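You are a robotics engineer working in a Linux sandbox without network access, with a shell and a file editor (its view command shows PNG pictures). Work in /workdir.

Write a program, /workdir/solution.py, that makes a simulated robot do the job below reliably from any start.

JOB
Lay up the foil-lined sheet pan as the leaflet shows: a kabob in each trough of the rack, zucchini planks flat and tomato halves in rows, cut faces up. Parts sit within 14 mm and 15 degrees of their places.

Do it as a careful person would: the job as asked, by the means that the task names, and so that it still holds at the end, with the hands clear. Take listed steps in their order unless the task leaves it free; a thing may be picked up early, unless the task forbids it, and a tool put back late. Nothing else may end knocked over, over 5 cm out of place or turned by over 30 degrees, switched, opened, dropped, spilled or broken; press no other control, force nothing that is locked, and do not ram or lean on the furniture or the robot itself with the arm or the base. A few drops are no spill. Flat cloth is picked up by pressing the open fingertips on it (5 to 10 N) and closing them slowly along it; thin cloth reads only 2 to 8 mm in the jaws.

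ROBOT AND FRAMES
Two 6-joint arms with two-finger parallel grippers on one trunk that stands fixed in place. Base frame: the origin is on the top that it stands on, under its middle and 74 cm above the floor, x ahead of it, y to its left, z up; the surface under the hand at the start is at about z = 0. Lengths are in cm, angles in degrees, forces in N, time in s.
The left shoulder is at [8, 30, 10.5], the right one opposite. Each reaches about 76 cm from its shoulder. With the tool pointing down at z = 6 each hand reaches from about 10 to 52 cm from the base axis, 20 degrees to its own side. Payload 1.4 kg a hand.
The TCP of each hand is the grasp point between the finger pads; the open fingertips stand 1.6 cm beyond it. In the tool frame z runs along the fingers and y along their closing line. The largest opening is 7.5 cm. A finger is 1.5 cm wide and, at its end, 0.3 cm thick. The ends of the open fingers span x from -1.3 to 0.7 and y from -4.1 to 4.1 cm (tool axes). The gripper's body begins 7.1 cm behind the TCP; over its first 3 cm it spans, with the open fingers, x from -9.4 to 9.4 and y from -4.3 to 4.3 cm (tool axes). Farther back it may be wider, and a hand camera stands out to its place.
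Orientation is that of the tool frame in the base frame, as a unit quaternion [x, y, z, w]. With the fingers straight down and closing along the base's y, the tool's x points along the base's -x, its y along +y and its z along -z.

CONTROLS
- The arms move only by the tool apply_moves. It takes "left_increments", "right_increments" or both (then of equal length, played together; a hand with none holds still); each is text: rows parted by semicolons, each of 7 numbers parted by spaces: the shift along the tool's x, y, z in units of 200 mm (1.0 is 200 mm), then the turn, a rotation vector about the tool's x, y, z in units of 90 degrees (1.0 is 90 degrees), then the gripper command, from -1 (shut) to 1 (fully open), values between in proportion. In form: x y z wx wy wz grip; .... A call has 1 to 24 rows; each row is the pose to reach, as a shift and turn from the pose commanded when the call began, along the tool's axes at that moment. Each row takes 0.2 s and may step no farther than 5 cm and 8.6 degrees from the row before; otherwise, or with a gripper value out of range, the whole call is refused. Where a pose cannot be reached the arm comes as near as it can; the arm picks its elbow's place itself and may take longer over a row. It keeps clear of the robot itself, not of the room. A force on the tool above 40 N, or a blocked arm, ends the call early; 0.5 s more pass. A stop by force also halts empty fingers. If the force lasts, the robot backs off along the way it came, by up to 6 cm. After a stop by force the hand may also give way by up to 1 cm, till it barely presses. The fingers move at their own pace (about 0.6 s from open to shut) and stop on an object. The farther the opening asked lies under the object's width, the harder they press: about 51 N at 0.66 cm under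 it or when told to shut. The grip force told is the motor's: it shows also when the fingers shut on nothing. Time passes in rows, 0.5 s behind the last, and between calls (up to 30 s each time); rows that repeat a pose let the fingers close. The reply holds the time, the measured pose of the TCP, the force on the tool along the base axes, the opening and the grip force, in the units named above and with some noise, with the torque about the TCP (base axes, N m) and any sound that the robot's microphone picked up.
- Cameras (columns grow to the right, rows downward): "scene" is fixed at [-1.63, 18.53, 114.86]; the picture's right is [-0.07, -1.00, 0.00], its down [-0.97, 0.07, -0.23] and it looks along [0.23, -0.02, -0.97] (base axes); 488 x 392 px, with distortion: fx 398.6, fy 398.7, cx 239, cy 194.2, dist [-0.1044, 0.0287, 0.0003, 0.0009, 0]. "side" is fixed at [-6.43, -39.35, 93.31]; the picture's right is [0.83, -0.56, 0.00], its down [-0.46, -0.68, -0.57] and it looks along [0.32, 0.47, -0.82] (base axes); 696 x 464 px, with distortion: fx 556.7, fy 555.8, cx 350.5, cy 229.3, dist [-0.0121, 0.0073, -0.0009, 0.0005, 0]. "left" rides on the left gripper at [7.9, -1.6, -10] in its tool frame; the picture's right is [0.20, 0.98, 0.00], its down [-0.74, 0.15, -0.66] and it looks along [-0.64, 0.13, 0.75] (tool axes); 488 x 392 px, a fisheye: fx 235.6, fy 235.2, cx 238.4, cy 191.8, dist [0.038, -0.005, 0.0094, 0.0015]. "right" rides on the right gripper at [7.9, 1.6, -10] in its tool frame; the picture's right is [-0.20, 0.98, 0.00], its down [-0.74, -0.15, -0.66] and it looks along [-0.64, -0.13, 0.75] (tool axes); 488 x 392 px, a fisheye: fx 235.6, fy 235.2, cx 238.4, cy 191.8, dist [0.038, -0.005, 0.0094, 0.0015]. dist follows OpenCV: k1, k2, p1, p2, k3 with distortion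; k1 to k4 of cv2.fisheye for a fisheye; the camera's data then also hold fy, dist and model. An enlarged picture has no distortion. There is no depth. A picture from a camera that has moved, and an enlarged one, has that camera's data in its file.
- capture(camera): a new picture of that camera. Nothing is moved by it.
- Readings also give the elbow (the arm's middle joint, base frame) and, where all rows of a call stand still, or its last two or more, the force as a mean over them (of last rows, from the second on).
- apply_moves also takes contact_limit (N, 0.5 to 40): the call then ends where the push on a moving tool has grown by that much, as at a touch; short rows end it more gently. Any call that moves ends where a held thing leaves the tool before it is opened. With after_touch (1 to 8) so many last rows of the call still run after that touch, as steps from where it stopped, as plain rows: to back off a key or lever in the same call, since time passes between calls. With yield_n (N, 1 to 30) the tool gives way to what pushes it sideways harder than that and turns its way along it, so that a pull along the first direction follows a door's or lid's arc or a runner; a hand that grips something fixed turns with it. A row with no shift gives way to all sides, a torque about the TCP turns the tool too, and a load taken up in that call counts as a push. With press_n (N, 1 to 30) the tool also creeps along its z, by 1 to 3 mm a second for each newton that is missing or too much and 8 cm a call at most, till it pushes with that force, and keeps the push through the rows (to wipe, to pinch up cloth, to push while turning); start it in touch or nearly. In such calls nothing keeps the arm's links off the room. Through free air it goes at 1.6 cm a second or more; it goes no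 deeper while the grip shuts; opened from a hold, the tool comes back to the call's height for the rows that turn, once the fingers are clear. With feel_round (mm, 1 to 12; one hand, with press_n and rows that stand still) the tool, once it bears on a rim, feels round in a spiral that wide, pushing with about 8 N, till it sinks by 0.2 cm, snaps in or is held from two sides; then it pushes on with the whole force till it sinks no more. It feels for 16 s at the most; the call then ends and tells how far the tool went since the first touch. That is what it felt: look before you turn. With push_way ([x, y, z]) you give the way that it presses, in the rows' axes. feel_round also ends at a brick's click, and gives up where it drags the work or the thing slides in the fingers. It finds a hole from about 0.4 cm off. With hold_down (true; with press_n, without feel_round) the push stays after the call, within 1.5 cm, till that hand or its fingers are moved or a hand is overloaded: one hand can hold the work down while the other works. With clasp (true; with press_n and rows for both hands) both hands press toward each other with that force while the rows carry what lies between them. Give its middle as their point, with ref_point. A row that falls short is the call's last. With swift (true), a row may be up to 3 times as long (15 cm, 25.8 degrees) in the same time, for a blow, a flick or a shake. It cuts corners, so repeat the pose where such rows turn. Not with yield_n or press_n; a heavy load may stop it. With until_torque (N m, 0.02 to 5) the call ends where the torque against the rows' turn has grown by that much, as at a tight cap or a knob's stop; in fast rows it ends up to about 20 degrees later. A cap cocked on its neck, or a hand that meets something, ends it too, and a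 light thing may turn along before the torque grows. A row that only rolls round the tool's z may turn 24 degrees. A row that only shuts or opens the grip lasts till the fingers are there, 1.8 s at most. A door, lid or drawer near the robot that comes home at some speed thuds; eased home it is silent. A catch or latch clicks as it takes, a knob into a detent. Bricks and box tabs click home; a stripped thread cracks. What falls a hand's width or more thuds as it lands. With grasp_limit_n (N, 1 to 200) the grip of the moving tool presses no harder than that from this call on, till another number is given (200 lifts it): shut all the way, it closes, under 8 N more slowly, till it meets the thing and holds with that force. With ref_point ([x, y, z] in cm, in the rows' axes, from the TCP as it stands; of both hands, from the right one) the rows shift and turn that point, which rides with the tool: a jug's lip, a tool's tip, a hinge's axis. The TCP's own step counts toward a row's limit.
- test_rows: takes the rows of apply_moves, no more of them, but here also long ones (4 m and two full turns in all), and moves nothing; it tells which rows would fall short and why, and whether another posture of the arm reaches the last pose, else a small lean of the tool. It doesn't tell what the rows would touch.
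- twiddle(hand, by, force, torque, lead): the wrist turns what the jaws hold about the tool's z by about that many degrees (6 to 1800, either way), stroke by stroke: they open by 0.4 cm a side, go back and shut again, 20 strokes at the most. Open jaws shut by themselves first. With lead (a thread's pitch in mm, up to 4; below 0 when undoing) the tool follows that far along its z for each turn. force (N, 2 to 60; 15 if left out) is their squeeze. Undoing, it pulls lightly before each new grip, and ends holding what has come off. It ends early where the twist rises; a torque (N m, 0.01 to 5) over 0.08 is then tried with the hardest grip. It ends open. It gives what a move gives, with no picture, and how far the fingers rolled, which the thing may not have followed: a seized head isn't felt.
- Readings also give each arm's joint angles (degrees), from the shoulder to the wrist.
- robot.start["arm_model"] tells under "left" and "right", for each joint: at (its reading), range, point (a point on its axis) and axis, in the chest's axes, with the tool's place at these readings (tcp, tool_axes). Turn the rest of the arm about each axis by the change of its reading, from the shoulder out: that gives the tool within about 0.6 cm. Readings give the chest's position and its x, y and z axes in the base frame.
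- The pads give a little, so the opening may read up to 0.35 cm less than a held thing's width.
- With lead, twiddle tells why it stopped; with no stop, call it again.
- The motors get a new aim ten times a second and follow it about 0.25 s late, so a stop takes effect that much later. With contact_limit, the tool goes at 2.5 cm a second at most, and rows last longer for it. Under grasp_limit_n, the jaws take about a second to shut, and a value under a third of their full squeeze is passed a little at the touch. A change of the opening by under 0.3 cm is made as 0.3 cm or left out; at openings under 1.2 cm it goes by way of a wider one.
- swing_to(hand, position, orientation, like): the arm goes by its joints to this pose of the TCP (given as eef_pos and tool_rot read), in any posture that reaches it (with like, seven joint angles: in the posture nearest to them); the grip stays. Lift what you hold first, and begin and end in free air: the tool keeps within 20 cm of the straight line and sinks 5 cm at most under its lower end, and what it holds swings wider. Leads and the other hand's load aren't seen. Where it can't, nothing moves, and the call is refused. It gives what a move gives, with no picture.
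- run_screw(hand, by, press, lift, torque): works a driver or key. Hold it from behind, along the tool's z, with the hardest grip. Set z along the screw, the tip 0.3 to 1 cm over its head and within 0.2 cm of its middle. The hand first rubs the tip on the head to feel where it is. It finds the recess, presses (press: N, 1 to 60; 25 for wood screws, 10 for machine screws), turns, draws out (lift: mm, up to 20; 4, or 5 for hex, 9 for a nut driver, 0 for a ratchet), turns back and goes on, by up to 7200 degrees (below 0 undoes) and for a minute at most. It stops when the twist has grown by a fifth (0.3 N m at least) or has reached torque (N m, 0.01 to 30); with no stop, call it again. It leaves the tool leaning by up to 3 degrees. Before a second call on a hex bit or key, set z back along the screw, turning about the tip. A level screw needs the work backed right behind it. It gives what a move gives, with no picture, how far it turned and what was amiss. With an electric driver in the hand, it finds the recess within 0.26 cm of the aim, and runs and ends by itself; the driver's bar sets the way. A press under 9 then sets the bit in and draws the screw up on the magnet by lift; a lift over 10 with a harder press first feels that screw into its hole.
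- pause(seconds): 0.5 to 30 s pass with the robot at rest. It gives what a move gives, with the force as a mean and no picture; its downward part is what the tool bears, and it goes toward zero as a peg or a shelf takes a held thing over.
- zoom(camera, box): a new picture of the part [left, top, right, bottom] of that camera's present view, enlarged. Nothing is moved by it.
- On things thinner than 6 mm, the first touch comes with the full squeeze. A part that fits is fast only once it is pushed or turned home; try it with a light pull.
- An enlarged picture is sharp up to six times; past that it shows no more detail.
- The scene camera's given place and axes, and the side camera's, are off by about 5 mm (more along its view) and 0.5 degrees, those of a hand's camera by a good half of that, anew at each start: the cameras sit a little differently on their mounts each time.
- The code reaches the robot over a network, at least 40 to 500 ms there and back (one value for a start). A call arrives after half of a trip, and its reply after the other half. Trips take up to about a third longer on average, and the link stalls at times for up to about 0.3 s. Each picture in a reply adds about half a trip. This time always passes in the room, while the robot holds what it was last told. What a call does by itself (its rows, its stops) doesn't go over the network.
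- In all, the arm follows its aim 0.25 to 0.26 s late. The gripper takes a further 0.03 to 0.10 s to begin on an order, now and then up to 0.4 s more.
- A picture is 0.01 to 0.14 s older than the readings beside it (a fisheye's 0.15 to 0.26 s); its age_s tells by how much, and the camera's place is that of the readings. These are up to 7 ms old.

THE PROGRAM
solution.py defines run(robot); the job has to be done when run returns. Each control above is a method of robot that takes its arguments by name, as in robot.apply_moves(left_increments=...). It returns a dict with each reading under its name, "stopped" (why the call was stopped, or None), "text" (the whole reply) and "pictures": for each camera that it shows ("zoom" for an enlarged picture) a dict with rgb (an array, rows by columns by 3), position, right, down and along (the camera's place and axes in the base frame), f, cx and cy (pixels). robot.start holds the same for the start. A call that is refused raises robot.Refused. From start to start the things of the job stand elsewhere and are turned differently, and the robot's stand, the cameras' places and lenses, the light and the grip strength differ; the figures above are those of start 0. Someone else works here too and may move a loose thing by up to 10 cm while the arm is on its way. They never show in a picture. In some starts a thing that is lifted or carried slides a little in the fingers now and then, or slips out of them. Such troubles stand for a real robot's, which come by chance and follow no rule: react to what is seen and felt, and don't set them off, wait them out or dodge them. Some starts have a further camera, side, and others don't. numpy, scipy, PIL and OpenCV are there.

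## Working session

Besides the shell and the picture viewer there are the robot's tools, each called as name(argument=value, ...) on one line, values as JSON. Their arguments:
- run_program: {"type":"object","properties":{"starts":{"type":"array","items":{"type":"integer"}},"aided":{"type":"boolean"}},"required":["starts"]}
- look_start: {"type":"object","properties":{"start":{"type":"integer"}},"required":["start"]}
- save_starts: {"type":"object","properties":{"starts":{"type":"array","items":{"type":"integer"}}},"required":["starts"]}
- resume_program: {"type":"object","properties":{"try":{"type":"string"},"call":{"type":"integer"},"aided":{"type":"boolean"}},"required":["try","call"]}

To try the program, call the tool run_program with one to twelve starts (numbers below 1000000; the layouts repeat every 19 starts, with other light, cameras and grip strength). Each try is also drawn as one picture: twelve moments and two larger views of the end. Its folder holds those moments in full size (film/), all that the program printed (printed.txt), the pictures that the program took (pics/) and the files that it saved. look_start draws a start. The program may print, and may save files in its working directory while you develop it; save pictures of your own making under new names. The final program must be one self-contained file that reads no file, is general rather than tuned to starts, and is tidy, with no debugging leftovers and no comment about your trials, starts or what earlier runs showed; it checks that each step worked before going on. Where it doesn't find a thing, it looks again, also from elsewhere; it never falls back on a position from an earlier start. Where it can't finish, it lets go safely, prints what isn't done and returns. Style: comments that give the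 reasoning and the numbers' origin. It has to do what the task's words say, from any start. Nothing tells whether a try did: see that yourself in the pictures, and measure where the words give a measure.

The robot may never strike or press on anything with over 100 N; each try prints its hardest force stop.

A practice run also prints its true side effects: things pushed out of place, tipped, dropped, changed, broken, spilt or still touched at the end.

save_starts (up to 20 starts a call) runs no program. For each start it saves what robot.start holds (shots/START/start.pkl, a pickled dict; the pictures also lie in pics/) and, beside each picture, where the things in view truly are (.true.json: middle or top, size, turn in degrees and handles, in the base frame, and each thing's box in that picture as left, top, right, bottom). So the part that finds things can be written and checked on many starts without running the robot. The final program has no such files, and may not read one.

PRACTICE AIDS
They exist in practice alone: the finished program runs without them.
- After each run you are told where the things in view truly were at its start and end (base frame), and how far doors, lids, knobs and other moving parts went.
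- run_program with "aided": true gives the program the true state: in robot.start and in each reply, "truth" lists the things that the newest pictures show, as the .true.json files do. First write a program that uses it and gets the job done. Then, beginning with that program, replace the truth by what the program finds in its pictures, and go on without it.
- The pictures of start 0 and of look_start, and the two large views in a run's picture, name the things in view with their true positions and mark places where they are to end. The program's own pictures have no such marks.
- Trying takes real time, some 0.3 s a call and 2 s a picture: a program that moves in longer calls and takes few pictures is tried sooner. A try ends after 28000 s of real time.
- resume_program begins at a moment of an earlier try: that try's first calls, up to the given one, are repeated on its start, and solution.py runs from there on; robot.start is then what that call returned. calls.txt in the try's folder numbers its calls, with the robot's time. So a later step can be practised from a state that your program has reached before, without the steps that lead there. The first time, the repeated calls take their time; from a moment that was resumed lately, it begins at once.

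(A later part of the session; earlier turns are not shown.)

View /workdir/start0/pics/000_scene.png

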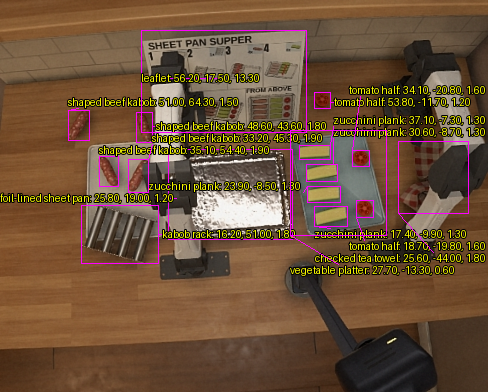

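run_program(starts=[14,0,6], aided=true)

```text
start 14: the program ran to its end; ended at 752 s after 448 calls; force stops 0; side effects: pan tomato broken; picture: runs/011_start14/film.png
truly, at the start (base frame, cm): foil-lined sheet pan middle [37.6, 8.1, 1.2], turned 6.0 degrees; kabob rack middle [31.6, 39.2, 1.7], turned 1.0 degrees; shaped beef kabob middle [41.4, 62.8, 1.5], turned -58.0 degrees; zucchini plank middle [13.5, 1.7, 0.9], turned -101.0 degrees; shaped beef kabob middle [45.3, 42.1, 1.9], turned -1.0 degrees; zucchini plank middle [36.1, -18.4, 1.3], turned -93.0 degrees; shaped beef kabob middle [46.0, 36.7, 1.9], turned 3.0 degrees; zucchini plank middle [42.7, -19.2, 1.3], turned -88.0 degrees; shaped beef kabob middle [63.1, 39.7, 1.5], turned -120.0 degrees; zucchini plank middle [49.3, -18.4, 1.3], turned -95.0 degrees; tomato half middle [30.9, -29.5, 1.6], turned -90.0 degrees; tomato half middle [62.9, -20.8, 1.2], turned 15.0 degrees; tomato half middle [59.9, -36.0, 1.2], turned 34.0 degrees; vegetable platter middle [39.4, -23.5, 0.6], turned -90.0 degrees; meat platter middle [38.4, 39.3, 0.6], turned -89.0 degrees; checked tea towel middle [35.6, -54.0, 1.8], its own corners [[32.6, -46.0, 0.1], [26.8, -51.8, 1.8], [42.5, -64.5, 0.1], [49.5, -49.7, 0.1]], 33% lying open
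truly, at the end (base frame, cm): foil-lined sheet pan middle [37.6, 8.1, 1.2], turned 6.0 degrees; kabob rack middle [36.9, 15.8, 1.7], turned -84.0 degrees; shaped beef kabob middle [34.5, 15.4, 2.9], turned -84.0 degrees; zucchini plank middle [45.5, 4.8, 1.3], turned -84.0 degrees; shaped beef kabob middle [39.2, 15.9, 2.9], turned -84.0 degrees; zucchini plank middle [40.7, 4.4, 1.3], turned -84.0 degrees; shaped beef kabob middle [44.2, 16.3, 2.9], turned -84.0 degrees; zucchini plank middle [35.9, 3.9, 1.3], turned -84.0 degrees; shaped beef kabob middle [29.9, 14.8, 2.9], turned 96.0 degrees; zucchini plank middle [31.0, 3.4, 1.3], turned 96.0 degrees; tomato half middle [45.6, -3.5, 1.6], turned -166.0 degrees; tomato half middle [39.3, -3.9, 1.6], turned 1.0 degrees; tomato half middle [32.8, -4.4, 1.6], turned 79.0 degrees; checked tea towel middle [35.6, -54.0, 1.8], its own corners [[32.6, -46.0, 0.1], [26.8, -51.8, 1.8], [42.5, -64.5, 0.1], [49.5, -49.7, 0.1]], 33% lying open
Trying the kabob again: the kabob is no longer where it was
Trying the kabob again: stopped in row 1 (left hand): the held thing left the tool; the commanded pose is now the measured one

start 0: the program ran to its end; ended at 335 s after 176 calls; force stops 0; side effects: none; picture: runs/011_start0/film.png
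truly, at the start (base frame, cm): foil-lined sheet pan middle [25.8, 19.0, 1.2], turned 1.0 degrees; kabob rack middle [16.2, 51.0, 1.8], turned -18.0 degrees; shaped beef kabob middle [35.1, 54.4, 1.9], turned -154.0 degrees; zucchini plank middle [17.4, -9.9, 1.3], turned -81.0 degrees; shaped beef kabob middle [51.0, 64.3, 1.5], turned -27.0 degrees; zucchini plank middle [23.9, -8.5, 1.3], turned -88.0 degrees; shaped beef kabob middle [48.6, 43.6, 1.8], turned 17.0 degrees; zucchini plank middle [30.6, -8.7, 1.3], turned -83.0 degrees; shaped beef kabob middle [33.2, 45.3, 1.9], turned 152.0 degrees; zucchini plank middle [37.1, -7.3, 1.3], turned -90.0 degrees; tomato half middle [18.7, -19.8, 1.6], turned 52.0 degrees; tomato half middle [53.8, -11.7, 1.2], turned -72.0 degrees; tomato half middle [34.1, -20.8, 1.6], turned -160.0 degrees; leaflet middle [56.2, 17.5, 13.3], turned -90.0 degrees; checked tea towel middle [25.6, -44.0, 1.8], its own corners [[22.6, -36.0, 0.1], [16.8, -41.8, 1.8], [32.5, -54.5, 0.1], [39.5, -39.7, 0.1]], 33% lying open; vegetable platter middle [27.7, -13.3, 0.6], turned -85.0 degrees
truly, at the end (base frame, cm): foil-lined sheet pan middle [25.8, 19.0, 1.2], turned 1.0 degrees; kabob rack middle [25.9, 27.0, 1.7], turned -89.0 degrees; shaped beef kabob middle [28.3, 27.1, 2.9], turned -89.0 degrees; zucchini plank middle [17.4, -9.9, 1.3], turned -81.0 degrees; shaped beef kabob middle [18.7, 26.8, 2.9], turned 91.0 degrees; zucchini plank middle [23.9, -8.5, 1.3], turned -88.0 degrees; shaped beef kabob middle [23.4, 26.9, 2.9], turned 91.0 degrees; zucchini plank middle [30.6, -8.7, 1.3], turned -83.0 degrees; shaped beef kabob middle [33.0, 27.0, 2.9], turned -89.0 degrees; zucchini plank middle [37.1, -7.3, 1.3], turned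 -90.0 degrees; tomato half middle [18.7, -19.8, 1.6], turned 52.0 degrees; tomato half middle [53.8, -11.7, 1.2], turned -72.0 degrees; tomato half middle [34.1, -20.8, 1.6], turned -160.0 degrees; meat platter middle [29.4, 49.5, 0.6], turned -90.0 degrees; checked tea towel middle [25.6, -44.0, 1.8], its own corners [[22.6, -36.0, 0.1], [16.8, -41.8, 1.8], [32.5, -54.5, 0.1], [39.5, -39.7, 0.1]], 33% lying open; leaflet middle [56.2, 17.5, 13.3], turned -90.0 degrees
ile "solution.py", line 1284, in run
    try: _run(r)
         ~~~~^^^
  File "solution.py", line 1226, in run
    Job(robot).work()
    ~~~~~~~~~~~~~~~^^
  File "solution.py", line 1207, in work
    self.survey()
    ~~~~~~~~~~~^^
  File "solution.py", line 1038, in survey
    self.park(hand, *park)
    ~~~~~~~~~^^^^^^^^^^^^^
  File "solution.py", line 1079, in park
    self.travel(hand, p, tool_axes(azimuth), self.relief())
    ~~~~~~~~~~~^^^^^^^^^^^^^^^^^^^^^^^^^^^^^^^^^^^^^^^^^^^^
  File "solution.py", line 1072, in travel
    raise Stopped('no clear way')
<run_path>.Stopped: no clear way

start 6: the program ran to its end; ended at 842 s after 427 calls; force stops 0; side effects: none; picture: runs/011_start6/film.png
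truly, at the start (base frame, cm): foil-lined sheet pan middle [38.1, -2.0, 1.2], turned 3.0 degrees; kabob rack middle [32.6, 29.5, 1.7], turned 0.0 degrees; shaped beef kabob middle [61.6, 33.5, 1.5], turned 79.0 degrees; zucchini plank middle [29.5, -29.2, 1.3], turned -86.0 degrees; shaped beef kabob middle [36.6, 46.1, 1.5], turned 13.0 degrees; zucchini plank middle [36.1, -28.4, 1.3], turned -93.0 degrees; shaped beef kabob middle [19.7, 11.6, 1.5], turned 115.0 degrees; zucchini plank middle [15.5, -20.9, 0.9], turned -26.0 degrees; shaped beef kabob middle [45.1, 23.1, 2.0], turned -82.0 degrees; zucchini plank middle [49.3, -28.4, 1.3], turned -95.0 degrees; tomato half middle [30.9, -39.5, 1.6], turned -90.0 degrees; tomato half middle [45.6, -37.3, 1.6], turned 89.0 degrees; tomato half middle [59.3, -38.4, 1.2], turned 167.0 degrees; meat platter middle [39.4, 29.5, 0.6], turned -90.0 degrees; vegetable platter middle [39.4, -33.5, 0.6], turned -90.0 degrees; checked tea towel middle [35.6, -64.0, 1.8], its own corners [[32.6, -56.0, 0.1], [26.8, -61.8, 1.8], [42.5, -74.5, 0.1], [49.5, -59.7, 0.1]], 33% lying open
truly, at the end (base frame, cm): foil-lined sheet pan middle [38.1, -2.0, 1.2], turned 3.0 degrees; kabob rack middle [38.1, 6.0, 1.7], turned -87.0 degrees; shaped beef kabob middle [30.9, 5.2, 2.9], turned 93.0 degrees; zucchini plank middle [41.2, -5.9, 1.3], turned -86.0 degrees; shaped beef kabob middle [35.6, 5.7, 2.9], turned -87.0 degrees; zucchini plank middle [46.0, -5.5, 1.3], turned -86.0 degrees; shaped beef kabob middle [40.5, 6.1, 2.8], turned 93.0 degrees; zucchini plank middle [36.2, -6.1, 1.3], turned 93.0 degrees; shaped beef kabob middle [45.3, 6.2, 2.8], turned -87.0 degrees; zucchini plank middle [31.6, -6.5, 1.3], turned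 -86.0 degrees; tomato half middle [39.2, -14.3, 1.6], turned -30.0 degrees; tomato half middle [45.9, -13.8, 1.6], turned 119.0 degrees; tomato half middle [32.9, -14.4, 1.6], turned -133.0 degrees
Trying the kabob again: the kabob is no longer where it was
```

```bash
cd /workdir; grep -v "locate\|  at \|rack \[" runs/011_start14/log.txt | cut -c1-260 | tail -75
```

```text
 205 120 shut 3.04 3.1
 207 122   seen kabob [0.1  0.04 0.77] m [-0.14 -0.01  0.13  0.13  0.19  0.79] support 0.67
 215 125   seen kabob [0.17 0.04 0.72] m [ 0.08  0.   -0.06 -0.1  -2.08 -0.14] support 0.62
 220 129 opened 3.74
 231 139 survey kab(42.9 16.4 97) kab(39.9 62.7 122) kab(61.4 39.8 61) kab(38.2 16.0 96) lea(54.2 8.1 0) pan(36.8 8.0 6) pla(35.2 -18.2 88) pla(48.4 -18.1 85) pla(12.4 1.7 79) pla(41.7 -18.9 92 q0.53) pla(36.9 39.6 90) pla(38.8 -23.6 90) rac(35.7 15.8 96) tom(
 231 139 MOVE kabob [39.88 62.66  1.55] 122.32 -> [33.39 15.52  2.9 ] left (0, 0, 0, 0.9) 5.1 0.0 0.0
 244 143   seen kabob [39.81 62.77  1.56] m [-0.07  0.12  0.01 -0.12 -0.08 -0.32] support 0.74
 252 148 shut 3.02 4.3
 254 150   seen kabob [ 0.18 -0.03  0.54] m [ 0.09 -0.08  0.04 -0.14 -1.99 -2.54] support 0.22
 256 151   STOPPED stopped in row 1 (left hand): the held thing left the tool; the commanded pose is now the measured one p_width: 7.5 | right_gripper_force: 0.0 | right_joint angles: [-123.0, -3.2, 0.0, 106.5, 79.7, 89.2, 0.6] | right_elbow: [5.71, -30.49, 36
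 259 153   TEXT left hand out of reach, approached as far as the arm can: row 4 (row 4: joint 4 at its end (1 is at the shoulder); short by 1.2 cm and 0.0 degrees)
 267 162 survey kab(42.9 16.4 97) kab(40.0 62.8 121) kab(61.4 39.9 61) kab(38.2 16.0 96) lea(54.2 8.1 0) pan(36.8 8.0 6) pla(35.2 -18.2 88) pla(48.4 -18.1 85) pla(12.4 1.7 79) pla(41.7 -18.9 92 q0.53) pla(36.9 39.6 90) pla(38.8 -23.6 90) rac(35.7 15.8 96) tom(
 267 162 MOVE kabob [39.98 62.76  1.55] 121.97 -> [33.39 15.52  2.9 ] left (0, 0, 0, 0.9) 5.1 0.0 0.0
 282 166   seen kabob [39.93 62.85  1.56] m [-0.06  0.1   0.01 -0.12 -0.05 -0.43] support 0.75
 294 175 shut 3.04 3.2
 295 177   seen kabob [0.02 0.08 0.59] m [-0.07  0.03  0.05 -0.17  3.85 -0.72] support 0.7
 305 180   seen kabob [0.11 0.11 0.54] m [ 0.1   0.04 -0.05 -0.38  1.79 -1.15] support 0.56
 310 184 opened 3.74
 321 194 survey kab(42.9 16.4 97) kab(33.4 15.5 96) kab(61.4 39.8 61) kab(38.1 16.0 96) lea(54.2 8.1 0) pan(36.8 8.0 6) pla(35.2 -18.2 88) pla(48.4 -18.1 85) pla(12.4 1.7 79) pla(41.7 -18.9 92 q0.53) pla(36.9 39.6 90) pla(38.8 -23.6 90) rac(35.7 15.8 96) tom(3
 321 194 MOVE kabob [61.44 39.85  1.55] 61.39 -> [28.7  14.99  2.9 ] left (18, 0, 0, 0.6) 5.1 2.89 0.81
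 333 198   seen kabob [61.46 39.84  1.56] m [ 0.02 -0.01  0.01 -0.17  0.08 -0.12] support 0.77
 344 205 shut 3.12 3.9
 346 207   seen kabob [0.1  0.03 1.16] m [-0.15 -0.    0.05  3.76  3.41  3.02] support 0.72
 361 211   seen kabob [ 0.1  -0.03  1.29] m [-0.   -0.05  0.12  1.29 -0.25  0.27] support 0.65
 366 215 opened 3.82
 377 225 survey kab(42.9 16.4 97) kab(28.7 14.9 97) kab(33.4 15.4 97) kab(38.1 16.0 96) lea(54.2 8.1 0) pan(36.8 8.0 6) pla(35.2 -18.2 88) pla(48.4 -18.1 85) pla(12.4 1.7 79) pla(41.7 -18.9 92 q0.53) pla(36.9 39.6 90) pla(38.8 -23.6 90) rac(35.8 15.8 96) tom(3
 377 225 MOVE plank [12.41  1.71  0.9 ] 79.22 -> [44.41  5.24  1.3 ] left (10, 0, 0, 1.0) 5.7 0.11 0.11
 394 229   seen plank [12.45  1.76  1.03] m [ 0.04  0.05  0.13 -0.14 -0.35  0.85] support 0.81
 402 234 shut 3.59 4.4
 404 236   seen plank [ 0.26 -0.03  1.17] m [-0.06 -0.08  0.07 -0.02  0.58  0.25] support 0.9
 410 239   seen plank [ 0.35 -0.06  1.23] m [ 0.09 -0.02  0.06 -0.21 -0.14 -0.06] support 0.9
 417 244 opened 4.3
 428 254 survey kab(42.9 16.4 97) kab(28.7 14.9 97) kab(33.4 15.4 97) kab(38.1 16.0 96) lea(54.2 8.1 0) pan(36.8 8.0 6) pla(44.3 4.9 97) pla(35.2 -18.2 88) pla(48.4 -18.1 85) pla(41.7 -18.9 92 q0.55) pla(36.9 39.6 90) pla(38.8 -23.6 90) rac(35.7 15.8 96) tom(3
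 428 254 MOVE plank [ 35.2  -18.17   1.3 ] 88.14 -> [39.62  4.66  1.3 ] right (18, 0, 0, 0.5) 5.7 1.11 2.18
 444 258   seen plank [ 35.21 -18.29   1.34] m [ 0.02 -0.12  0.04 -0.62 -0.16 -0.75] support 0.88
 455 266 shut 3.5 7.7
 457 268   seen plank [-0.05  0.22  1.93] m [-0.11 -0.    0.12  0.21  1.1   1.  ] support 0.87
 461 270   seen plank [-0.06  0.24  1.98] m [-0.03  0.    0.06 -1.2   0.57 -0.36] support 0.72
 470 277 opened 4.2
 483 287 survey kab(42.9 16.4 97) kab(28.7 14.9 97) kab(33.4 15.4 97) kab(38.1 16.0 96) lea(54.2 8.1 0) pan(36.8 8.0 6) pla(44.3 4.9 96) pla(48.4 -18.1 85) pla(39.4 4.5 97) pla(41.7 -18.9 92 q0.54) pla(36.9 39.6 90) pla(38.8 -23.6 90) rac(35.8 15.8 96) tom(30.
 483 287 MOVE plank [ 41.75 -18.91   1.3 ] 92.57 -> [34.82  4.06  1.3 ] right (10, 0, 0, 0.5) 5.7 0.86 1.89
 499 291   seen plank [ 41.78 -18.98   1.33] m [ 0.04 -0.07  0.03 -0.28 -0.05 -0.03] support 0.89
 509 298 shut 3.59 3.8
 511 300   seen plank [-0.14  0.26  1.66] m [-0.14  0.03 -0.01 -0.27 -2.27  0.12] support 0.89
 516 302   seen plank [-0.    0.24  1.67] m [ 0.1  -0.01  0.01  0.76  2.98 -0.14] support 0.7
 523 308 opened 4.3
 536 318 survey kab(42.9 16.4 97) kab(28.7 14.9 97) kab(33.4 15.4 97) kab(38.1 16.0 96) lea(54.2 8.1 0) pan(36.8 8.0 6) pla(44.3 4.9 96) pla(48.4 -18.1 85) pla(34.8 4.0 97) pla(39.4 4.5 98) pla(36.9 39.6 90) pla(38.8 -23.6 90) rac(35.8 15.8 96) tom(30.1 -29.3 
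 536 318 MOVE plank [ 48.37 -18.09   1.3 ] 85.94 -> [30.02  3.51  1.3 ] right (0, 0, 0, 1.0) 5.7 0.0 0.6
 546 321   seen plank [ 48.39 -18.1    1.34] m [ 0.02 -0.01  0.04  0.44  0.12  0.01] support 0.8
 556 328 shut 3.59 4.8
 558 330   seen plank [-0.29  0.25  1.46] m [-0.08  0.02  0.14 -0.54  1.35  0.16] support 0.89
 574 334   seen plank [-0.38  0.22  1.42] m [-0.1  -0.03 -0.05  0.33  0.81 -0.18] support 0.66
 581 339 opened 4.3
 593 349 survey kab(42.9 16.4 97) kab(28.7 14.9 97) kab(33.4 15.4 97) kab(38.1 16.0 96) lea(54.2 8.1 0) pan(36.8 8.0 6) pla(30.0 3.4 97) pla(44.3 4.9 96) pla(34.7 4.0 97) pla(39.4 4.5 98) pla(36.9 39.6 90) pla(38.8 -23.6 90) rac(35.8 15.8 96) tom(30.1 -29.3 0)
 593 349 MOVE tomato [ 30.1  -29.33   1.55] -0.01 -> [44.61 -2.98  1.55] right (-10, 0, 0, 1.2) 6.6 0.11 0.11
 606 353   seen tomato [ 30.08 -29.35   1.56] m [-0.02 -0.02  0.01 -0.07  0.02 -0.  ] support 0.94
 615 359 shut 4.5 3.5
 617 361   seen tomato [-0.24  0.23  1.39] m [-0.06  0.01  0.17  0.72  3.03  0.11] support 0.88
 624 364   seen tomato [-0.19  0.22  1.35] m [ 0.08  0.   -0.03  0.57 -3.56  0.02] support 0.76
 630 368 opened 5.2
 638 378 survey kab(42.9 16.4 97) kab(28.7 14.9 97) kab(33.4 15.4 97) kab(38.1 16.0 96) lea(54.2 8.1 0) pan(36.8 8.0 6) pla(30.0 3.4 97) pla(44.3 4.9 96) pla(34.7 4.0 97) pla(39.4 4.5 98) pla(36.9 39.6 90) pla(38.8 -23.6 90) rac(35.7 15.8 96) tom(59.0 -35.4 0)
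 638 378 MOVE tomato [ 61.8  -20.28   1.15] -0.07 -> [38.15 -3.75  1.55] right (31, 0, 0, 1.2) 6.6 1.11 1.07
 653 382   seen tomato [ 61.63 -20.54   1.22] m [-0.17 -0.27  0.07  0.16 -0.66  0.06] support 0.84
 667 392 shut 4.08 6.6
 669 394   seen tomato [0.48 0.22 1.41] m [-0.07 -0.01  0.05 -0.52  2.63  0.06] support 0.85
 676 397   seen tomato [0.47 0.25 1.42] m [-0.01  0.03  0.01  0.1  -0.15  0.08] support 0.23
 684 403 opened 4.78
 694 413 survey kab(42.9 16.4 97) kab(28.7 14.9 97) kab(33.4 15.4 97) kab(38.2 16.0 96) lea(54.2 8.1 0) pan(36.8 8.0 6) pla(30.0 3.4 97) pla(44.3 4.9 96) pla(34.7 4.0 97) pla(39.4 4.5 98) pla(36.9 39.6 90) pla(38.8 -23.6 90) rac(35.8 15.8 96) tom(59.0 -35.4 0)
 694 413 MOVE tomato [ 58.96 -35.44   1.15] 0.15 -> [31.68 -4.51  1.55] right (25, 0, 0, 1.2) 6.6 0.69 0.69
 708 417   seen tomato [ 58.81 -35.46   1.23] m [-0.15 -0.02  0.08 -0.08 -0.58  0.12] support 0.87
 721 427 shut 4.3 8.0
 723 429   seen tomato [-0.23  0.24  1.33] m [-0.33  0.01  0.03 -0.59  3.24  0.09] support 0.8
 731 432   seen tomato [-0.3   0.19  1.32] m [-0.09 -0.05 -0.01  0.24  1.62  0.09] support 0.42
 739 438 opened 5.0
 749 448 survey kab(42.9 16.4 97) kab(28.7 14.9 97) kab(33.4 15.4 97) kab(38.1 16.0 96) lea(54.2 8.1 0) pan(36.8 8.0 6) pla(30.0 3.4 97) pla(44.3 4.9 96) pla(34.7 4.0 97) pla(39.4 4.5 98) pla(36.9 39.6 90) pla(38.8 -23.6 90) rac(35.8 15.8 96) tom(31.8 -4.3 0) 
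```

View /workdir/runs/011_start14/film.png

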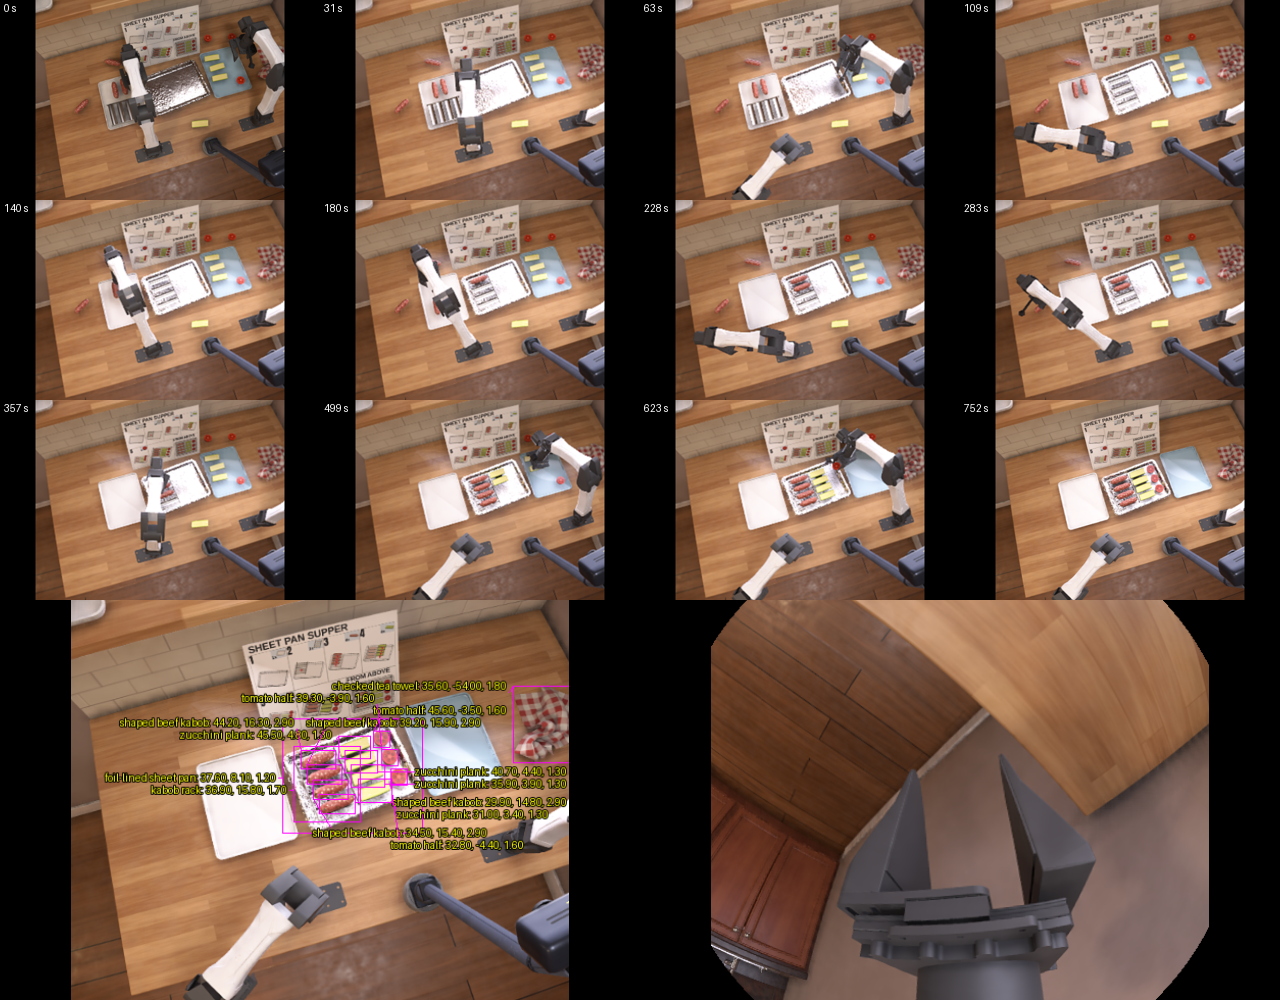

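```bash
cd /workdir; grep -h "shut\|MOVE" runs/011_start{14,0,6}/log.txt | cut -c1-150; ls runs/011_start14 | grep -v jpg; sed -n 385,395p runs/011_start14/calls.txt | cut -c1-400; grep -A14 "^ 653" runs/011_start14/log.txt | cut -c1-200;  grep -A14 "^ 708" runs/011_start14/log.txt | cut -c1-200
```

```text
  68  37 MOVE rack [30.43 39.18  1.7 ] 0.87 -> [35.85 16.23  1.7 ] left (0, 0, np.float64(2.36), 1.0) 4.26 0.0 0.0
  85  45 shut 3.35 25.1
 112  65 MOVE kabob [44.6  36.75  1.95] 2.65 -> [42.79 16.61  2.9 ] left (0, 0, 0, 0.9) 4.3 0.24 0.0
 138  78 shut 2.99 6.4
 164  97 MOVE kabob [43.91 42.1   1.95] -1.05 -> [38.1  16.05  2.9 ] left (0, 0, 0, 0.9) 5.1 0.0 0.0
 186 112 MOVE kabob [34.46 43.42  1.95] -1.54 -> [38.09 16.06  2.9 ] left (0, 0, 0, 0.9) 5.1 0.0 0.0
 205 120 shut 3.04 3.1
 231 139 MOVE kabob [39.88 62.66  1.55] 122.32 -> [33.39 15.52  2.9 ] left (0, 0, 0, 0.9) 5.1 0.0 0.0
 252 148 shut 3.02 4.3
 267 162 MOVE kabob [39.98 62.76  1.55] 121.97 -> [33.39 15.52  2.9 ] left (0, 0, 0, 0.9) 5.1 0.0 0.0
 294 175 shut 3.04 3.2
 321 194 MOVE kabob [61.44 39.85  1.55] 61.39 -> [28.7  14.99  2.9 ] left (18, 0, 0, 0.6) 5.1 2.89 0.81
 344 205 shut 3.12 3.9
 377 225 MOVE plank [12.41  1.71  0.9 ] 79.22 -> [44.41  5.24  1.3 ] left (10, 0, 0, 1.0) 5.7 0.11 0.11
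 402 234 shut 3.59 4.4
 428 254 MOVE plank [ 35.2  -18.17   1.3 ] 88.14 -> [39.62  4.66  1.3 ] right (18, 0, 0, 0.5) 5.7 1.11 2.18
 455 266 shut 3.5 7.7
 483 287 MOVE plank [ 41.75 -18.91   1.3 ] 92.57 -> [34.82  4.06  1.3 ] right (10, 0, 0, 0.5) 5.7 0.86 1.89
 509 298 shut 3.59 3.8
 536 318 MOVE plank [ 48.37 -18.09   1.3 ] 85.94 -> [30.02  3.51  1.3 ] right (0, 0, 0, 1.0) 5.7 0.0 0.6
 556 328 shut 3.59 4.8
 593 349 MOVE tomato [ 30.1  -29.33   1.55] -0.01 -> [44.61 -2.98  1.55] right (-10, 0, 0, 1.2) 6.6 0.11 0.11
 615 359 shut 4.5 3.5
 638 378 MOVE tomato [ 61.8  -20.28   1.15] -0.07 -> [38.15 -3.75  1.55] right (31, 0, 0, 1.2) 6.6 1.11 1.07
 667 392 shut 4.08 6.6
 694 413 MOVE tomato [ 58.96 -35.44   1.15] 0.15 -> [31.68 -4.51  1.55] right (25, 0, 0, 1.2) 6.6 0.69 0.69
 721 427 shut 4.3 8.0
  76  38 MOVE rack [16.14 51.76  1.7 ] 161.12 -> [25.85 27.6   1.7 ] left (-10, 0, np.float64(-2.36), 1.0) 4.26 0.49 0.11
  95  46 shut 3.35 24.3
 118  64 MOVE kabob [33.09 45.92  1.95] 151.43 -> [32.71 27.6   2.9 ] left (0, 0, 0, 0.9) 5.1 0.0 0.0
 146  75 shut 3.0 6.6
 175  95 MOVE kabob [35.1  54.99  1.95] 24.6 -> [27.99 27.53  2.9 ] left (0, 0, 0, 0.9) 5.1 0.0 0.0
 202 106 shut 3.0 6.2
 224 124 MOVE kabob [48.83 44.23  1.55] 15.82 -> [23.27 27.55  2.9 ] left (10, 0, 0, 0.9) 5.1 0.79 0.29
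 248 133 shut 3.05 5.9
 275 153 MOVE kabob [51.19 64.82  1.55] 150.91 -> [18.56 27.52  2.9 ] left (-10, 0, 0, 0.9) 5.1 1.01 0.79
 301 164 shut 3.05 5.6
  80  38 MOVE rack [33.1  29.83  1.7 ] 0.15 -> [38.42  6.33  1.7 ] left (0, 0, np.float64(2.36), 1.0) 4.26 0.0 0.0
 103  47 shut 3.36 23.5
 135  67 MOVE kabob [45.54 23.46  2.12] 98.25 -> [45.6   6.63  2.9 ] left (10, 0, 0, 0.9) 5.1 0.11 0.29
 166  78 shut 3.04 2.9
 192  96 MOVE kabob [20.27 11.89  1.55] 113.99 -> [40.89  6.37  2.9 ] left (0, 0, 0, 0.9) 5.1 0.0 0.0
 225 109 shut 3.02 4.3
 253 129 MOVE kabob [37.   46.46  1.55] 12.57 -> [36.17  6.13  2.9 ] left (0, 0, 0, 0.9) 5.1 0.0 0.0
 282 141 shut 2.99 7.1
 314 162 MOVE kabob [62.1  33.97  1.55] 78.71 -> [31.47  5.84  2.9 ] left (0, 0, 0, 0.6) 5.1 1.85 0.75
 347 177 MOVE kabob [67.58 26.67  1.55] 172.28 -> [31.47  5.83  2.9 ] left (36, 0, 0, 0.9) 5.1 2.21 2.4
 381 190 shut 2.99 7.4
 418 211 MOVE plank [ 36.6  -27.91   1.3 ] 87.85 -> [46.39 -5.11  1.3 ] right (10, 0, 0, 1.0) 5.7 0.11 0.11
 452 224 shut 3.57 4.2
 484 245 MOVE plank [ 29.97 -28.71   1.3 ] 93.69 -> [41.58 -5.43  1.3 ] right (10, 0, 0, 1.0) 5.7 0.11 0.74
 513 254 shut 3.57 5.6
 542 273 MOVE plank [ 15.93 -20.5    0.9 ] 152.69 -> [36.74 -5.73  1.3 ] right (0, 0, 0, 1.0) 5.7 0.03 0.6
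 565 281 shut 3.57 5.6
 601 302 MOVE plank [ 49.8  -27.93   1.3 ] 86.35 -> [31.92 -6.04  1.3 ] right (0, 0, 0, 1.0) 4.3 0.73 0.6
 630 312 shut 3.54 7.5
 661 333 MOVE tomato [ 46.11 -36.81   1.55] -0.22 -> [ 46.16 -13.31   1.55] right (0, 0, 0, 1.2) 6.6 0.0 0.0
 689 343 shut 4.52 3.5
 720 365 MOVE tomato [ 31.4  -38.98   1.55] 0.17 -> [ 39.66 -13.72   1.55] right (0, 0, 0, 1.2) 6.6 0.0 0.0
 746 374 shut 4.49 2.7
 775 394 MOVE tomato [ 59.81 -37.75   1.15] -0.0 -> [ 33.17 -14.12   1.55] right (18, 0, 0, 1.2) 6.6 0.49 0.36
 807 407 shut 4.49 3.3
calls.txt
film
film.png
log.txt
pics
printed.txt
racks.pkl
rec.pkl
solution.py
truth.pkl
385 656.9 s apply_moves
386 658.5 s apply_moves
387 659.5 s apply_moves
388 660.8 s apply_moves
389 661.8 s apply_moves
390 663.1 s apply_moves
391 666.3 s apply_moves
392 667.5 s apply_moves
393 669.4 s apply_moves
394 669.6 s capture
395 675.2 s apply_moves
 653 382   locate right m [ 0.22 -0.27  0.27 -0.28 -0.51 -0.07] score 20.91 sd 0.23
 653 382   seen tomato [ 61.63 -20.54   1.22] m [-0.17 -0.27  0.07  0.16 -0.66  0.06] support 0.84
 659 387   at [ 0.    0.06 -0.1 ] F [-1.9, -0.5, -0.6]
 663 390   at [ 0.08 -0.11  0.17] F [-0.8, -0.8, -1.3]
 667 392 shut 4.08 6.6
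 669 394   seen tomato [0.48 0.22 1.41] m [-0.07 -0.01  0.05 -0.52  2.63  0.06] support 0.85
 676 397   seen tomato [0.47 0.25 1.42] m [-0.01  0.03  0.01  0.1  -0.15  0.08] support 0.23
 676 397   locate right m [ 0.28  0.15 -0.03 -0.38  0.07  0.09] score 27.06 sd 0.21
 680 400   at [ 0.01 -0.   -0.07] F [-0.9, -0.2, 0.5]
 683 402   at [-0.04 -0.06 -0.04] F [-0.1, 0.3, 0.6]
 684 403 opened 4.78
 694 413 rack [35.78 15.83  1.7 ] 96.22 match 2.41 truth [([36.9, 15.8, 1.7], -84.0)]
 694 413 survey kab(42.9 16.4 97) kab(28.7 14.9 97) kab(33.4 15.4 97) kab(38.2 16.0 96) lea(54.2 8.1 0) pan(36.8 8.0 6) pla(30.0 3.4 97) pla(44.3 4.9 96) pla(34.7 4.0 97) pla(39.4 4.5 98) pla(36.9 39.
 694 413 MOVE tomato [ 58.96 -35.44   1.15] 0.15 -> [31.68 -4.51  1.55] right (25, 0, 0, 1.2) 6.6 0.69 0.69
 708 417   locate right m [-0.07 -0.27  0.18 -0.11 -0.16 -0.3 ] score 21.67 sd 0.21
 708 417   seen tomato [ 58.81 -35.46   1.23] m [-0.15 -0.02  0.08 -0.08 -0.58  0.12] support 0.87
 708 417   locate right m [-0.07 -0.27  0.18 -0.11 -0.16 -0.3 ] score 21.67 sd 0.21
 708 417   seen tomato [ 58.81 -35.46   1.23] m [-0.15 -0.02  0.08 -0.08 -0.58  0.12] support 0.87
 714 422   at [ 0.13 -0.12 -0.04] F [-2.8, 0.9, -0.4]
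 717 425   at [-0.22 -0.03 -0.33] F [2.9, -0.7, 0.0]
 721 427 shut 4.3 8.0
 723 429   seen tomato [-0.23  0.24  1.33] m [-0.33  0.01  0.03 -0.59  3.24  0.09] support 0.8
 731 432   seen tomato [-0.3   0.19  1.32] m [-0.09 -0.05 -0.01  0.24  1.62  0.09] support 0.42
 731 432   locate right m [ 0.02  0.05 -0.02 -0.33 -0.2   0.39] score 13.09 sd 0.19
 734 434   at [-0.01  0.02  0.1 ] F [0.4, -0.8, -0.4]
 738 437   at [-0.06 -0.02 -0.06] F [1.1, 0.7, -1.0]
 739 438 opened 5.0
 749 448 rack [35.75 15.85  1.7 ] 96.65 match 2.37 truth [([36.9, 15.8, 1.7], -84.0)]
 749 448 survey kab(42.9 16.4 97) kab(28.7 14.9 97) kab(33.4 15.4 97) kab(38.1 16.0 96) lea(54.2 8.1 0) pan(36.8 8.0 6) pla(30.0 3.4 97) pla(44.3 4.9 96) pla(34.7 4.0 97) pla(39.4 4.5 98) pla(36.9 39.
```

```bash
cd /workdir; cat > solution.py <<'E'
def run(robot):
    def mv(g,n=1,**k):
        return robot.apply_moves(right_increments='; '.join(['0 0 0 0 0 0 %f'%g]*n),**k)
    def s(r): return '%.2f/%.1f'%(r['right_grip_width'],r['right_gripper_force'])
    for L in (1,2,3):
        for i in range(5):
            mv(2*(5.6+.07*i)/7.5-1)
            out=[s(mv(-1,1,grasp_limit_n=L))]
            for k in range(3): out.append(s(mv(-1,3)))
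            print(L,*out)
    r=mv(.6);print(r['text'])
E
```

```text
(no output)
```

resume_program(try="011_start14", call=390)

```text
start 14: the program ran to its end; ended at 763 s after 76 calls; force stops 0; side effects: pan tomato broken; picture: runs/012_start14/film.png
truly, at the start (base frame, cm): foil-lined sheet pan middle [37.6, 8.1, 1.2], turned 6.0 degrees; kabob rack middle [31.6, 39.2, 1.7], turned 1.0 degrees; shaped beef kabob middle [41.4, 62.8, 1.5], turned -58.0 degrees; zucchini plank middle [13.5, 1.7, 0.9], turned -101.0 degrees; shaped beef kabob middle [45.3, 42.1, 1.9], turned -1.0 degrees; zucchini plank middle [36.1, -18.4, 1.3], turned -93.0 degrees; shaped beef kabob middle [46.0, 36.7, 1.9], turned 3.0 degrees; zucchini plank middle [42.7, -19.2, 1.3], turned -88.0 degrees; shaped beef kabob middle [63.1, 39.7, 1.5], turned -120.0 degrees; zucchini plank middle [49.3, -18.4, 1.3], turned -95.0 degrees; tomato half middle [30.9, -29.5, 1.6], turned -90.0 degrees; tomato half middle [62.9, -20.8, 1.2], turned 15.0 degrees; tomato half middle [59.9, -36.0, 1.2], turned 34.0 degrees; vegetable platter middle [39.4, -23.5, 0.6], turned -90.0 degrees; meat platter middle [38.4, 39.3, 0.6], turned -89.0 degrees; checked tea towel middle [35.6, -54.0, 1.8], its own corners [[32.6, -46.0, 0.1], [26.8, -51.8, 1.8], [42.5, -64.5, 0.1], [49.5, -49.7, 0.1]], 33% lying open
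truly, at the end (base frame, cm): foil-lined sheet pan middle [37.6, 8.1, 1.2], turned 6.0 degrees; kabob rack middle [36.9, 15.8, 1.7], turned -84.0 degrees; shaped beef kabob middle [34.5, 15.4, 2.9], turned -84.0 degrees; zucchini plank middle [45.5, 4.8, 1.3], turned -84.0 degrees; shaped beef kabob middle [39.2, 15.9, 2.9], turned -84.0 degrees; zucchini plank middle [40.7, 4.4, 1.3], turned -84.0 degrees; shaped beef kabob middle [44.2, 16.3, 2.9], turned -84.0 degrees; zucchini plank middle [35.9, 3.9, 1.3], turned -84.0 degrees; shaped beef kabob middle [29.9, 14.8, 2.9], turned 96.0 degrees; zucchini plank middle [31.0, 3.4, 1.3], turned 96.0 degrees; tomato half middle [45.6, -3.5, 1.6], turned -166.0 degrees; tomato half middle [63.2, -20.3, 1.2], turned 15.0 degrees; tomato half middle [59.9, -36.0, 1.2], turned 34.0 degrees; vegetable platter middle [39.4, -23.5, 0.6], turned -90.0 degrees; leaflet middle [64.9, 8.0, 13.3], turned -90.0 degrees; checked tea towel middle [35.6, -54.0, 1.8], its own corners [[32.6, -46.0, 0.1], [26.8, -51.8, 1.8], [42.5, -64.5, 0.1], [49.5, -49.7, 0.1]], 33% lying open
1 4.72/0.8 4.72/1.5 4.72/0.6 4.72/0.8
1 4.49/7.7 4.42/4.9 4.43/4.7 4.43/5.2
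1 4.57/2.1 4.57/2.6 4.57/2.0 4.57/2.1
1 4.54/2.7 4.54/3.0 4.54/2.6 4.54/2.5
1 4.58/2.1 4.58/2.4 4.58/1.5 4.58/2.6
2 4.61/1.7 4.61/1.9 4.61/1.7 4.61/2.1
2 4.49/3.2 4.50/3.3 4.50/3.8 4.50/3.5
2 4.42/5.2 4.42/5.3 4.42/4.7 4.42/5.5
2 4.56/2.4 4.56/2.6 4.56/2.8 4.56/2.4
2 4.60/2.0 4.60/1.6 4.60/1.9 4.60/2.4
3 4.37/8.4 4.18/6.2 4.18/5.9 4.18/5.7
3 4.01/16.4 4.04/6.0 4.04/6.5 4.04/6.3
3 4.18/2.3 4.19/2.3 4.19/2.2 4.18/2.3
3 4.22/1.9 4.22/1.9 4.22/2.1 4.22/1.8
3 4.12/3.9 4.12/3.9 4.12/4.1 4.12/3.9
time_s: 763.0
left_eef_pos: [-6.35, 49.47, 13.71]
left_tool_rot: [0.878, -0.478, -0.011, -0.025]
left_wrist_force: [0.2, 0.8, 0.2]
left_mean force: [0.18, 0.16, 0.2]
left_torque: [-0.02, 0.0, 0.02]
left_grip_width: 4.3
left_gripper_force: 0.0
left_joint angles: [-123.6, -1.8, 0.0, 103.2, 76.1, 88.1, -0.7]
left_elbow: [5.3, 31.01, 36.9]
right_eef_pos: [62.5, -21.68, 1.89]
right_tool_rot: [-0.144, 0.959, 0.038, 0.24]
right_wrist_force: [3.4, -0.3, 0.8]
right_mean force: [2.99, 0.25, 0.12]
right_torque: [-0.01, 0.02, -0.04]
right_grip_width: 6.02
right_gripper_force: 0.1
right_joint angles: [7.7, 58.7, 0.0, 42.8, 50.8, 85.5, -8.2]
right_elbow: [30.3, -26.71, 24.22]
right joints allow a turn about the tool's z of: [130.0, -110.0]
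chest position: [0.01, -0.0, 10.5]
chest axes: [[1.0, 0.0, 0.0], [0.0, 1.0, 0.0], [0.0, 0.0, 1.0]]
```

```bash
cd /workdir; cat > solution.py <<'E'
def run(robot):
    def mv(ws,**k):
        return robot.apply_moves(right_increments='; '.join('0 0 0 0 0 0 %f'%(2*w/7.5-1) for w in ws),**k)
    def s(r): return '%.2f/%.1f'%(r['right_grip_width'],r['right_gripper_force'])
    for L in (200,5):
        for aim in (4.9,4.8,4.7,4.6,4.55,4.5,4.45,4.45,4.45,4.4):
            t=mv([5.6],grasp_limit_n=L)['time_s']
            r=mv([aim+.35,aim+.35,aim,aim]);out=[s(r),round(r['time_s']-t,1)]
            out.append(s(mv([aim]*2)))
            print(L,aim,*out)
    print('reclose')
    for aim in (4.7,4.6,4.5,4.45,4.55,4.45):
        r=mv([aim+.5,aim+.5,aim,aim],grasp_limit_n=200);print(aim,s(r),s(mv([aim]*2)))
    mv([6])
E
```

```text
(no output)
```

resume_program(try="011_start14", call=390)

```text
start 14: the program ran to its end; ended at 758 s after 73 calls; force stops 0; side effects: pan tomato broken; picture: runs/013_start14/film.png
truly, at the start (base frame, cm): foil-lined sheet pan middle [37.6, 8.1, 1.2], turned 6.0 degrees; kabob rack middle [31.6, 39.2, 1.7], turned 1.0 degrees; shaped beef kabob middle [41.4, 62.8, 1.5], turned -58.0 degrees; zucchini plank middle [13.5, 1.7, 0.9], turned -101.0 degrees; shaped beef kabob middle [45.3, 42.1, 1.9], turned -1.0 degrees; zucchini plank middle [36.1, -18.4, 1.3], turned -93.0 degrees; shaped beef kabob middle [46.0, 36.7, 1.9], turned 3.0 degrees; zucchini plank middle [42.7, -19.2, 1.3], turned -88.0 degrees; shaped beef kabob middle [63.1, 39.7, 1.5], turned -120.0 degrees; zucchini plank middle [49.3, -18.4, 1.3], turned -95.0 degrees; tomato half middle [30.9, -29.5, 1.6], turned -90.0 degrees; tomato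 half middle [62.9, -20.8, 1.2], turned 15.0 degrees; tomato half middle [59.9, -36.0, 1.2], turned 34.0 degrees; vegetable platter middle [39.4, -23.5, 0.6], turned -90.0 degrees; meat platter middle [38.4, 39.3, 0.6], turned -89.0 degrees; checked tea towel middle [35.6, -54.0, 1.8], its own corners [[32.6, -46.0, 0.1], [26.8, -51.8, 1.8], [42.5, -64.5, 0.1], [49.5, -49.7, 0.1]], 33% lying open
truly, at the end (base frame, cm): foil-lined sheet pan middle [37.6, 8.1, 1.2], turned 6.0 degrees; kabob rack middle [36.9, 15.8, 1.7], turned -84.0 degrees; shaped beef kabob middle [34.5, 15.4, 2.9], turned -84.0 degrees; zucchini plank middle [45.5, 4.8, 1.3], turned -84.0 degrees; shaped beef kabob middle [39.2, 15.9, 2.9], turned -84.0 degrees; zucchini plank middle [40.7, 4.4, 1.3], turned -84.0 degrees; shaped beef kabob middle [44.2, 16.3, 2.9], turned -84.0 degrees; zucchini plank middle [35.9, 3.9, 1.3], turned -84.0 degrees; shaped beef kabob middle [29.9, 14.8, 2.9], turned 96.0 degrees; zucchini plank middle [31.0, 3.4, 1.3], turned 96.0 degrees; tomato half middle [45.6, -3.5, 1.6], turned -166.0 degrees; tomato half middle [63.2, -20.2, 1.2], turned 16.0 degrees; tomato half middle [59.9, -36.0, 1.2], turned 34.0 degrees; vegetable platter middle [39.4, -23.5, 0.6], turned -90.0 degrees; leaflet middle [64.9, 8.0, 13.3], turned -90.0 degrees; checked tea towel middle [35.6, -54.0, 1.8], its own corners [[32.6, -46.0, 0.1], [26.8, -51.8, 1.8], [42.5, -64.5, 0.1], [49.5, -49.7, 0.1]], 33% lying open
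200 4.9 4.90/0.0 1.5 4.90/0.0
200 4.8 4.80/0.0 1.4 4.81/0.2
200 4.7 4.72/0.5 1.7 4.72/0.3
200 4.6 4.46/4.8 1.6 4.46/3.8
200 4.55 4.60/2.1 1.6 4.60/2.3
200 4.5 4.56/3.2 2.4 4.56/2.5
200 4.45 4.46/4.6 1.7 4.46/4.8
200 4.45 4.45/4.4 1.7 4.45/5.4
200 4.45 4.45/5.1 1.4 4.46/4.6
200 4.4 4.45/4.8 2.0 4.45/4.2
5 4.9 4.94/0.0 1.5 4.94/0.0
5 4.8 4.76/0.4 1.5 4.76/0.0
5 4.7 4.54/3.2 1.7 4.54/3.1
5 4.6 4.46/5.0 1.6 4.46/4.8
5 4.55 4.54/0.1 1.7 4.54/0.1
5 4.5 4.64/0.2 1.6 4.64/0.0
5 4.45 4.34/0.0 1.9 4.34/0.0
5 4.45 4.54/0.0 1.8 4.54/0.1
5 4.45 4.34/0.1 1.9 4.34/0.1
5 4.4 4.34/0.0 1.9 4.34/0.2
reclose
4.7 4.74/0.0 4.74/0.0
4.6 4.64/0.2 4.64/0.1
4.5 4.54/0.1 4.54/0.1
4.45 4.44/0.1 4.44/0.0
4.55 4.54/0.0 4.54/0.0
4.45 4.44/0.2 4.44/0.1
```

```bash
cd /workdir; cat > solution.py <<'E'
def run(robot):
    def mv(ws,**k):
        return robot.apply_moves(left_increments='; '.join('0 0 0 0 0 0 %f'%(2*w/7.5-1) for w in ws),**k)
    def s(r): return '%.2f'%(r['left_grip_width'])
    for L in (200,5):
      for n in (1,3):
        out=[]
        for d in (.05,.1,.14,.17,.2,.25,.29,.32,.36,.4,.5,.6,.7,1.):
            r0=mv([6.5],grasp_limit_n=L);r0=mv([5.5])
            r=mv([5.5-d]*n);out.append('%.2f:%s>%s,%s'%(5.5-d,s(r0),s(r),s(mv([5.5-d]))))
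        print(L,n,*out)
E
```

```text
(no output)
```

resume_program(try="011_start14", call=390)

```text
start 14: the program ran to its end; ended at 902 s after 224 calls; force stops 0; side effects: none; picture: runs/014_start14/film.png
truly, at the start (base frame, cm): foil-lined sheet pan middle [37.6, 8.1, 1.2], turned 6.0 degrees; kabob rack middle [31.6, 39.2, 1.7], turned 1.0 degrees; shaped beef kabob middle [41.4, 62.8, 1.5], turned -58.0 degrees; zucchini plank middle [13.5, 1.7, 0.9], turned -101.0 degrees; shaped beef kabob middle [45.3, 42.1, 1.9], turned -1.0 degrees; zucchini plank middle [36.1, -18.4, 1.3], turned -93.0 degrees; shaped beef kabob middle [46.0, 36.7, 1.9], turned 3.0 degrees; zucchini plank middle [42.7, -19.2, 1.3], turned -88.0 degrees; shaped beef kabob middle [63.1, 39.7, 1.5], turned -120.0 degrees; zucchini plank middle [49.3, -18.4, 1.3], turned -95.0 degrees; tomato half middle [30.9, -29.5, 1.6], turned -90.0 degrees; tomato half middle [62.9, -20.8, 1.2], turned 15.0 degrees; tomato half middle [59.9, -36.0, 1.2], turned 34.0 degrees; vegetable platter middle [39.4, -23.5, 0.6], turned -90.0 degrees; meat platter middle [38.4, 39.3, 0.6], turned -89.0 degrees; checked tea towel middle [35.6, -54.0, 1.8], its own corners [[32.6, -46.0, 0.1], [26.8, -51.8, 1.8], [42.5, -64.5, 0.1], [49.5, -49.7, 0.1]], 33% lying open
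truly, at the end (base frame, cm): foil-lined sheet pan middle [37.6, 8.1, 1.2], turned 6.0 degrees; kabob rack middle [36.9, 15.8, 1.7], turned -84.0 degrees; shaped beef kabob middle [34.5, 15.4, 2.9], turned -84.0 degrees; zucchini plank middle [45.5, 4.8, 1.3], turned -84.0 degrees; shaped beef kabob middle [39.2, 15.9, 2.9], turned -84.0 degrees; zucchini plank middle [40.7, 4.4, 1.3], turned -84.0 degrees; shaped beef kabob middle [44.2, 16.3, 2.9], turned -84.0 degrees; zucchini plank middle [35.9, 3.9, 1.3], turned -84.0 degrees; shaped beef kabob middle [29.9, 14.8, 2.9], turned 96.0 degrees; zucchini plank middle [31.0, 3.4, 1.3], turned 96.0 degrees; tomato half middle [45.6, -3.5, 1.6], turned -166.0 degrees; tomato half middle [62.9, -20.8, 1.2], turned 15.0 degrees; tomato half middle [59.9, -36.0, 1.2], turned 34.0 degrees; vegetable platter middle [39.4, -23.5, 0.6], turned -90.0 degrees; leaflet middle [64.9, 8.0, 13.3], turned -90.0 degrees; checked tea towel middle [35.6, -54.0, 1.8], its own corners [[32.6, -46.0, 0.1], [26.8, -51.8, 1.8], [42.5, -64.5, 0.1], [49.5, -49.7, 0.1]], 33% lying open
200 1 5.45:5.50>5.50,5.50 5.40:5.50>5.50,5.50 5.36:5.50>5.50,5.50 5.33:5.50>5.50,5.50 5.30:5.50>5.18,5.18 5.25:5.50>5.18,5.18 5.21:5.50>5.18,5.18 5.18:5.50>5.18,5.18 5.14:5.50>5.09,5.09 5.10:5.50>5.09,5.09 5.00:5.50>4.99,4.99 4.90:5.50>4.90,4.90 4.80:5.50>4.79,4.79 4.50:5.50>4.49,4.49
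200 3 5.45:5.50>5.50,5.50 5.40:5.50>5.50,5.50 5.36:5.50>5.50,5.50 5.33:5.50>5.50,5.50 5.30:5.50>5.18,5.18 5.25:5.50>5.18,5.18 5.21:5.50>5.18,5.18 5.18:5.50>5.18,5.18 5.14:5.50>5.09,5.09 5.10:5.50>5.09,5.09 5.00:5.50>4.99,4.99 4.90:5.50>4.90,4.90 4.80:5.50>4.79,4.79 4.50:5.50>4.49,4.49
5 1 5.45:5.50>5.50,5.50 5.40:5.59>5.18,5.50 5.36:5.50>5.50,5.50 5.33:5.50>5.39,5.39 5.30:5.59>5.18,5.18 5.25:5.50>5.18,5.18 5.21:5.50>5.09,5.09 5.18:5.62>5.30,5.30 5.14:5.51>5.21,5.21 5.10:5.51>5.11,5.11 5.00:5.51>5.11,5.11 4.90:5.51>4.81,4.81 4.80:5.51>4.93,4.93 4.50:5.53>4.54,4.54
5 3 5.45:5.63>5.33,5.33 5.40:5.53>5.53,5.53 5.36:5.53>5.42,5.42 5.33:5.53>5.42,5.42 5.30:5.53>5.14,5.14 5.25:5.53>5.14,5.14 5.21:5.53>5.14,5.14 5.18:5.53>5.14,5.14 5.14:5.63>5.23,5.23 5.10:5.53>5.14,5.14 5.00:5.63>4.93,4.93 4.90:5.53>4.82,4.82 4.80:5.53>4.82,4.82 4.50:5.63>4.63,4.63
```

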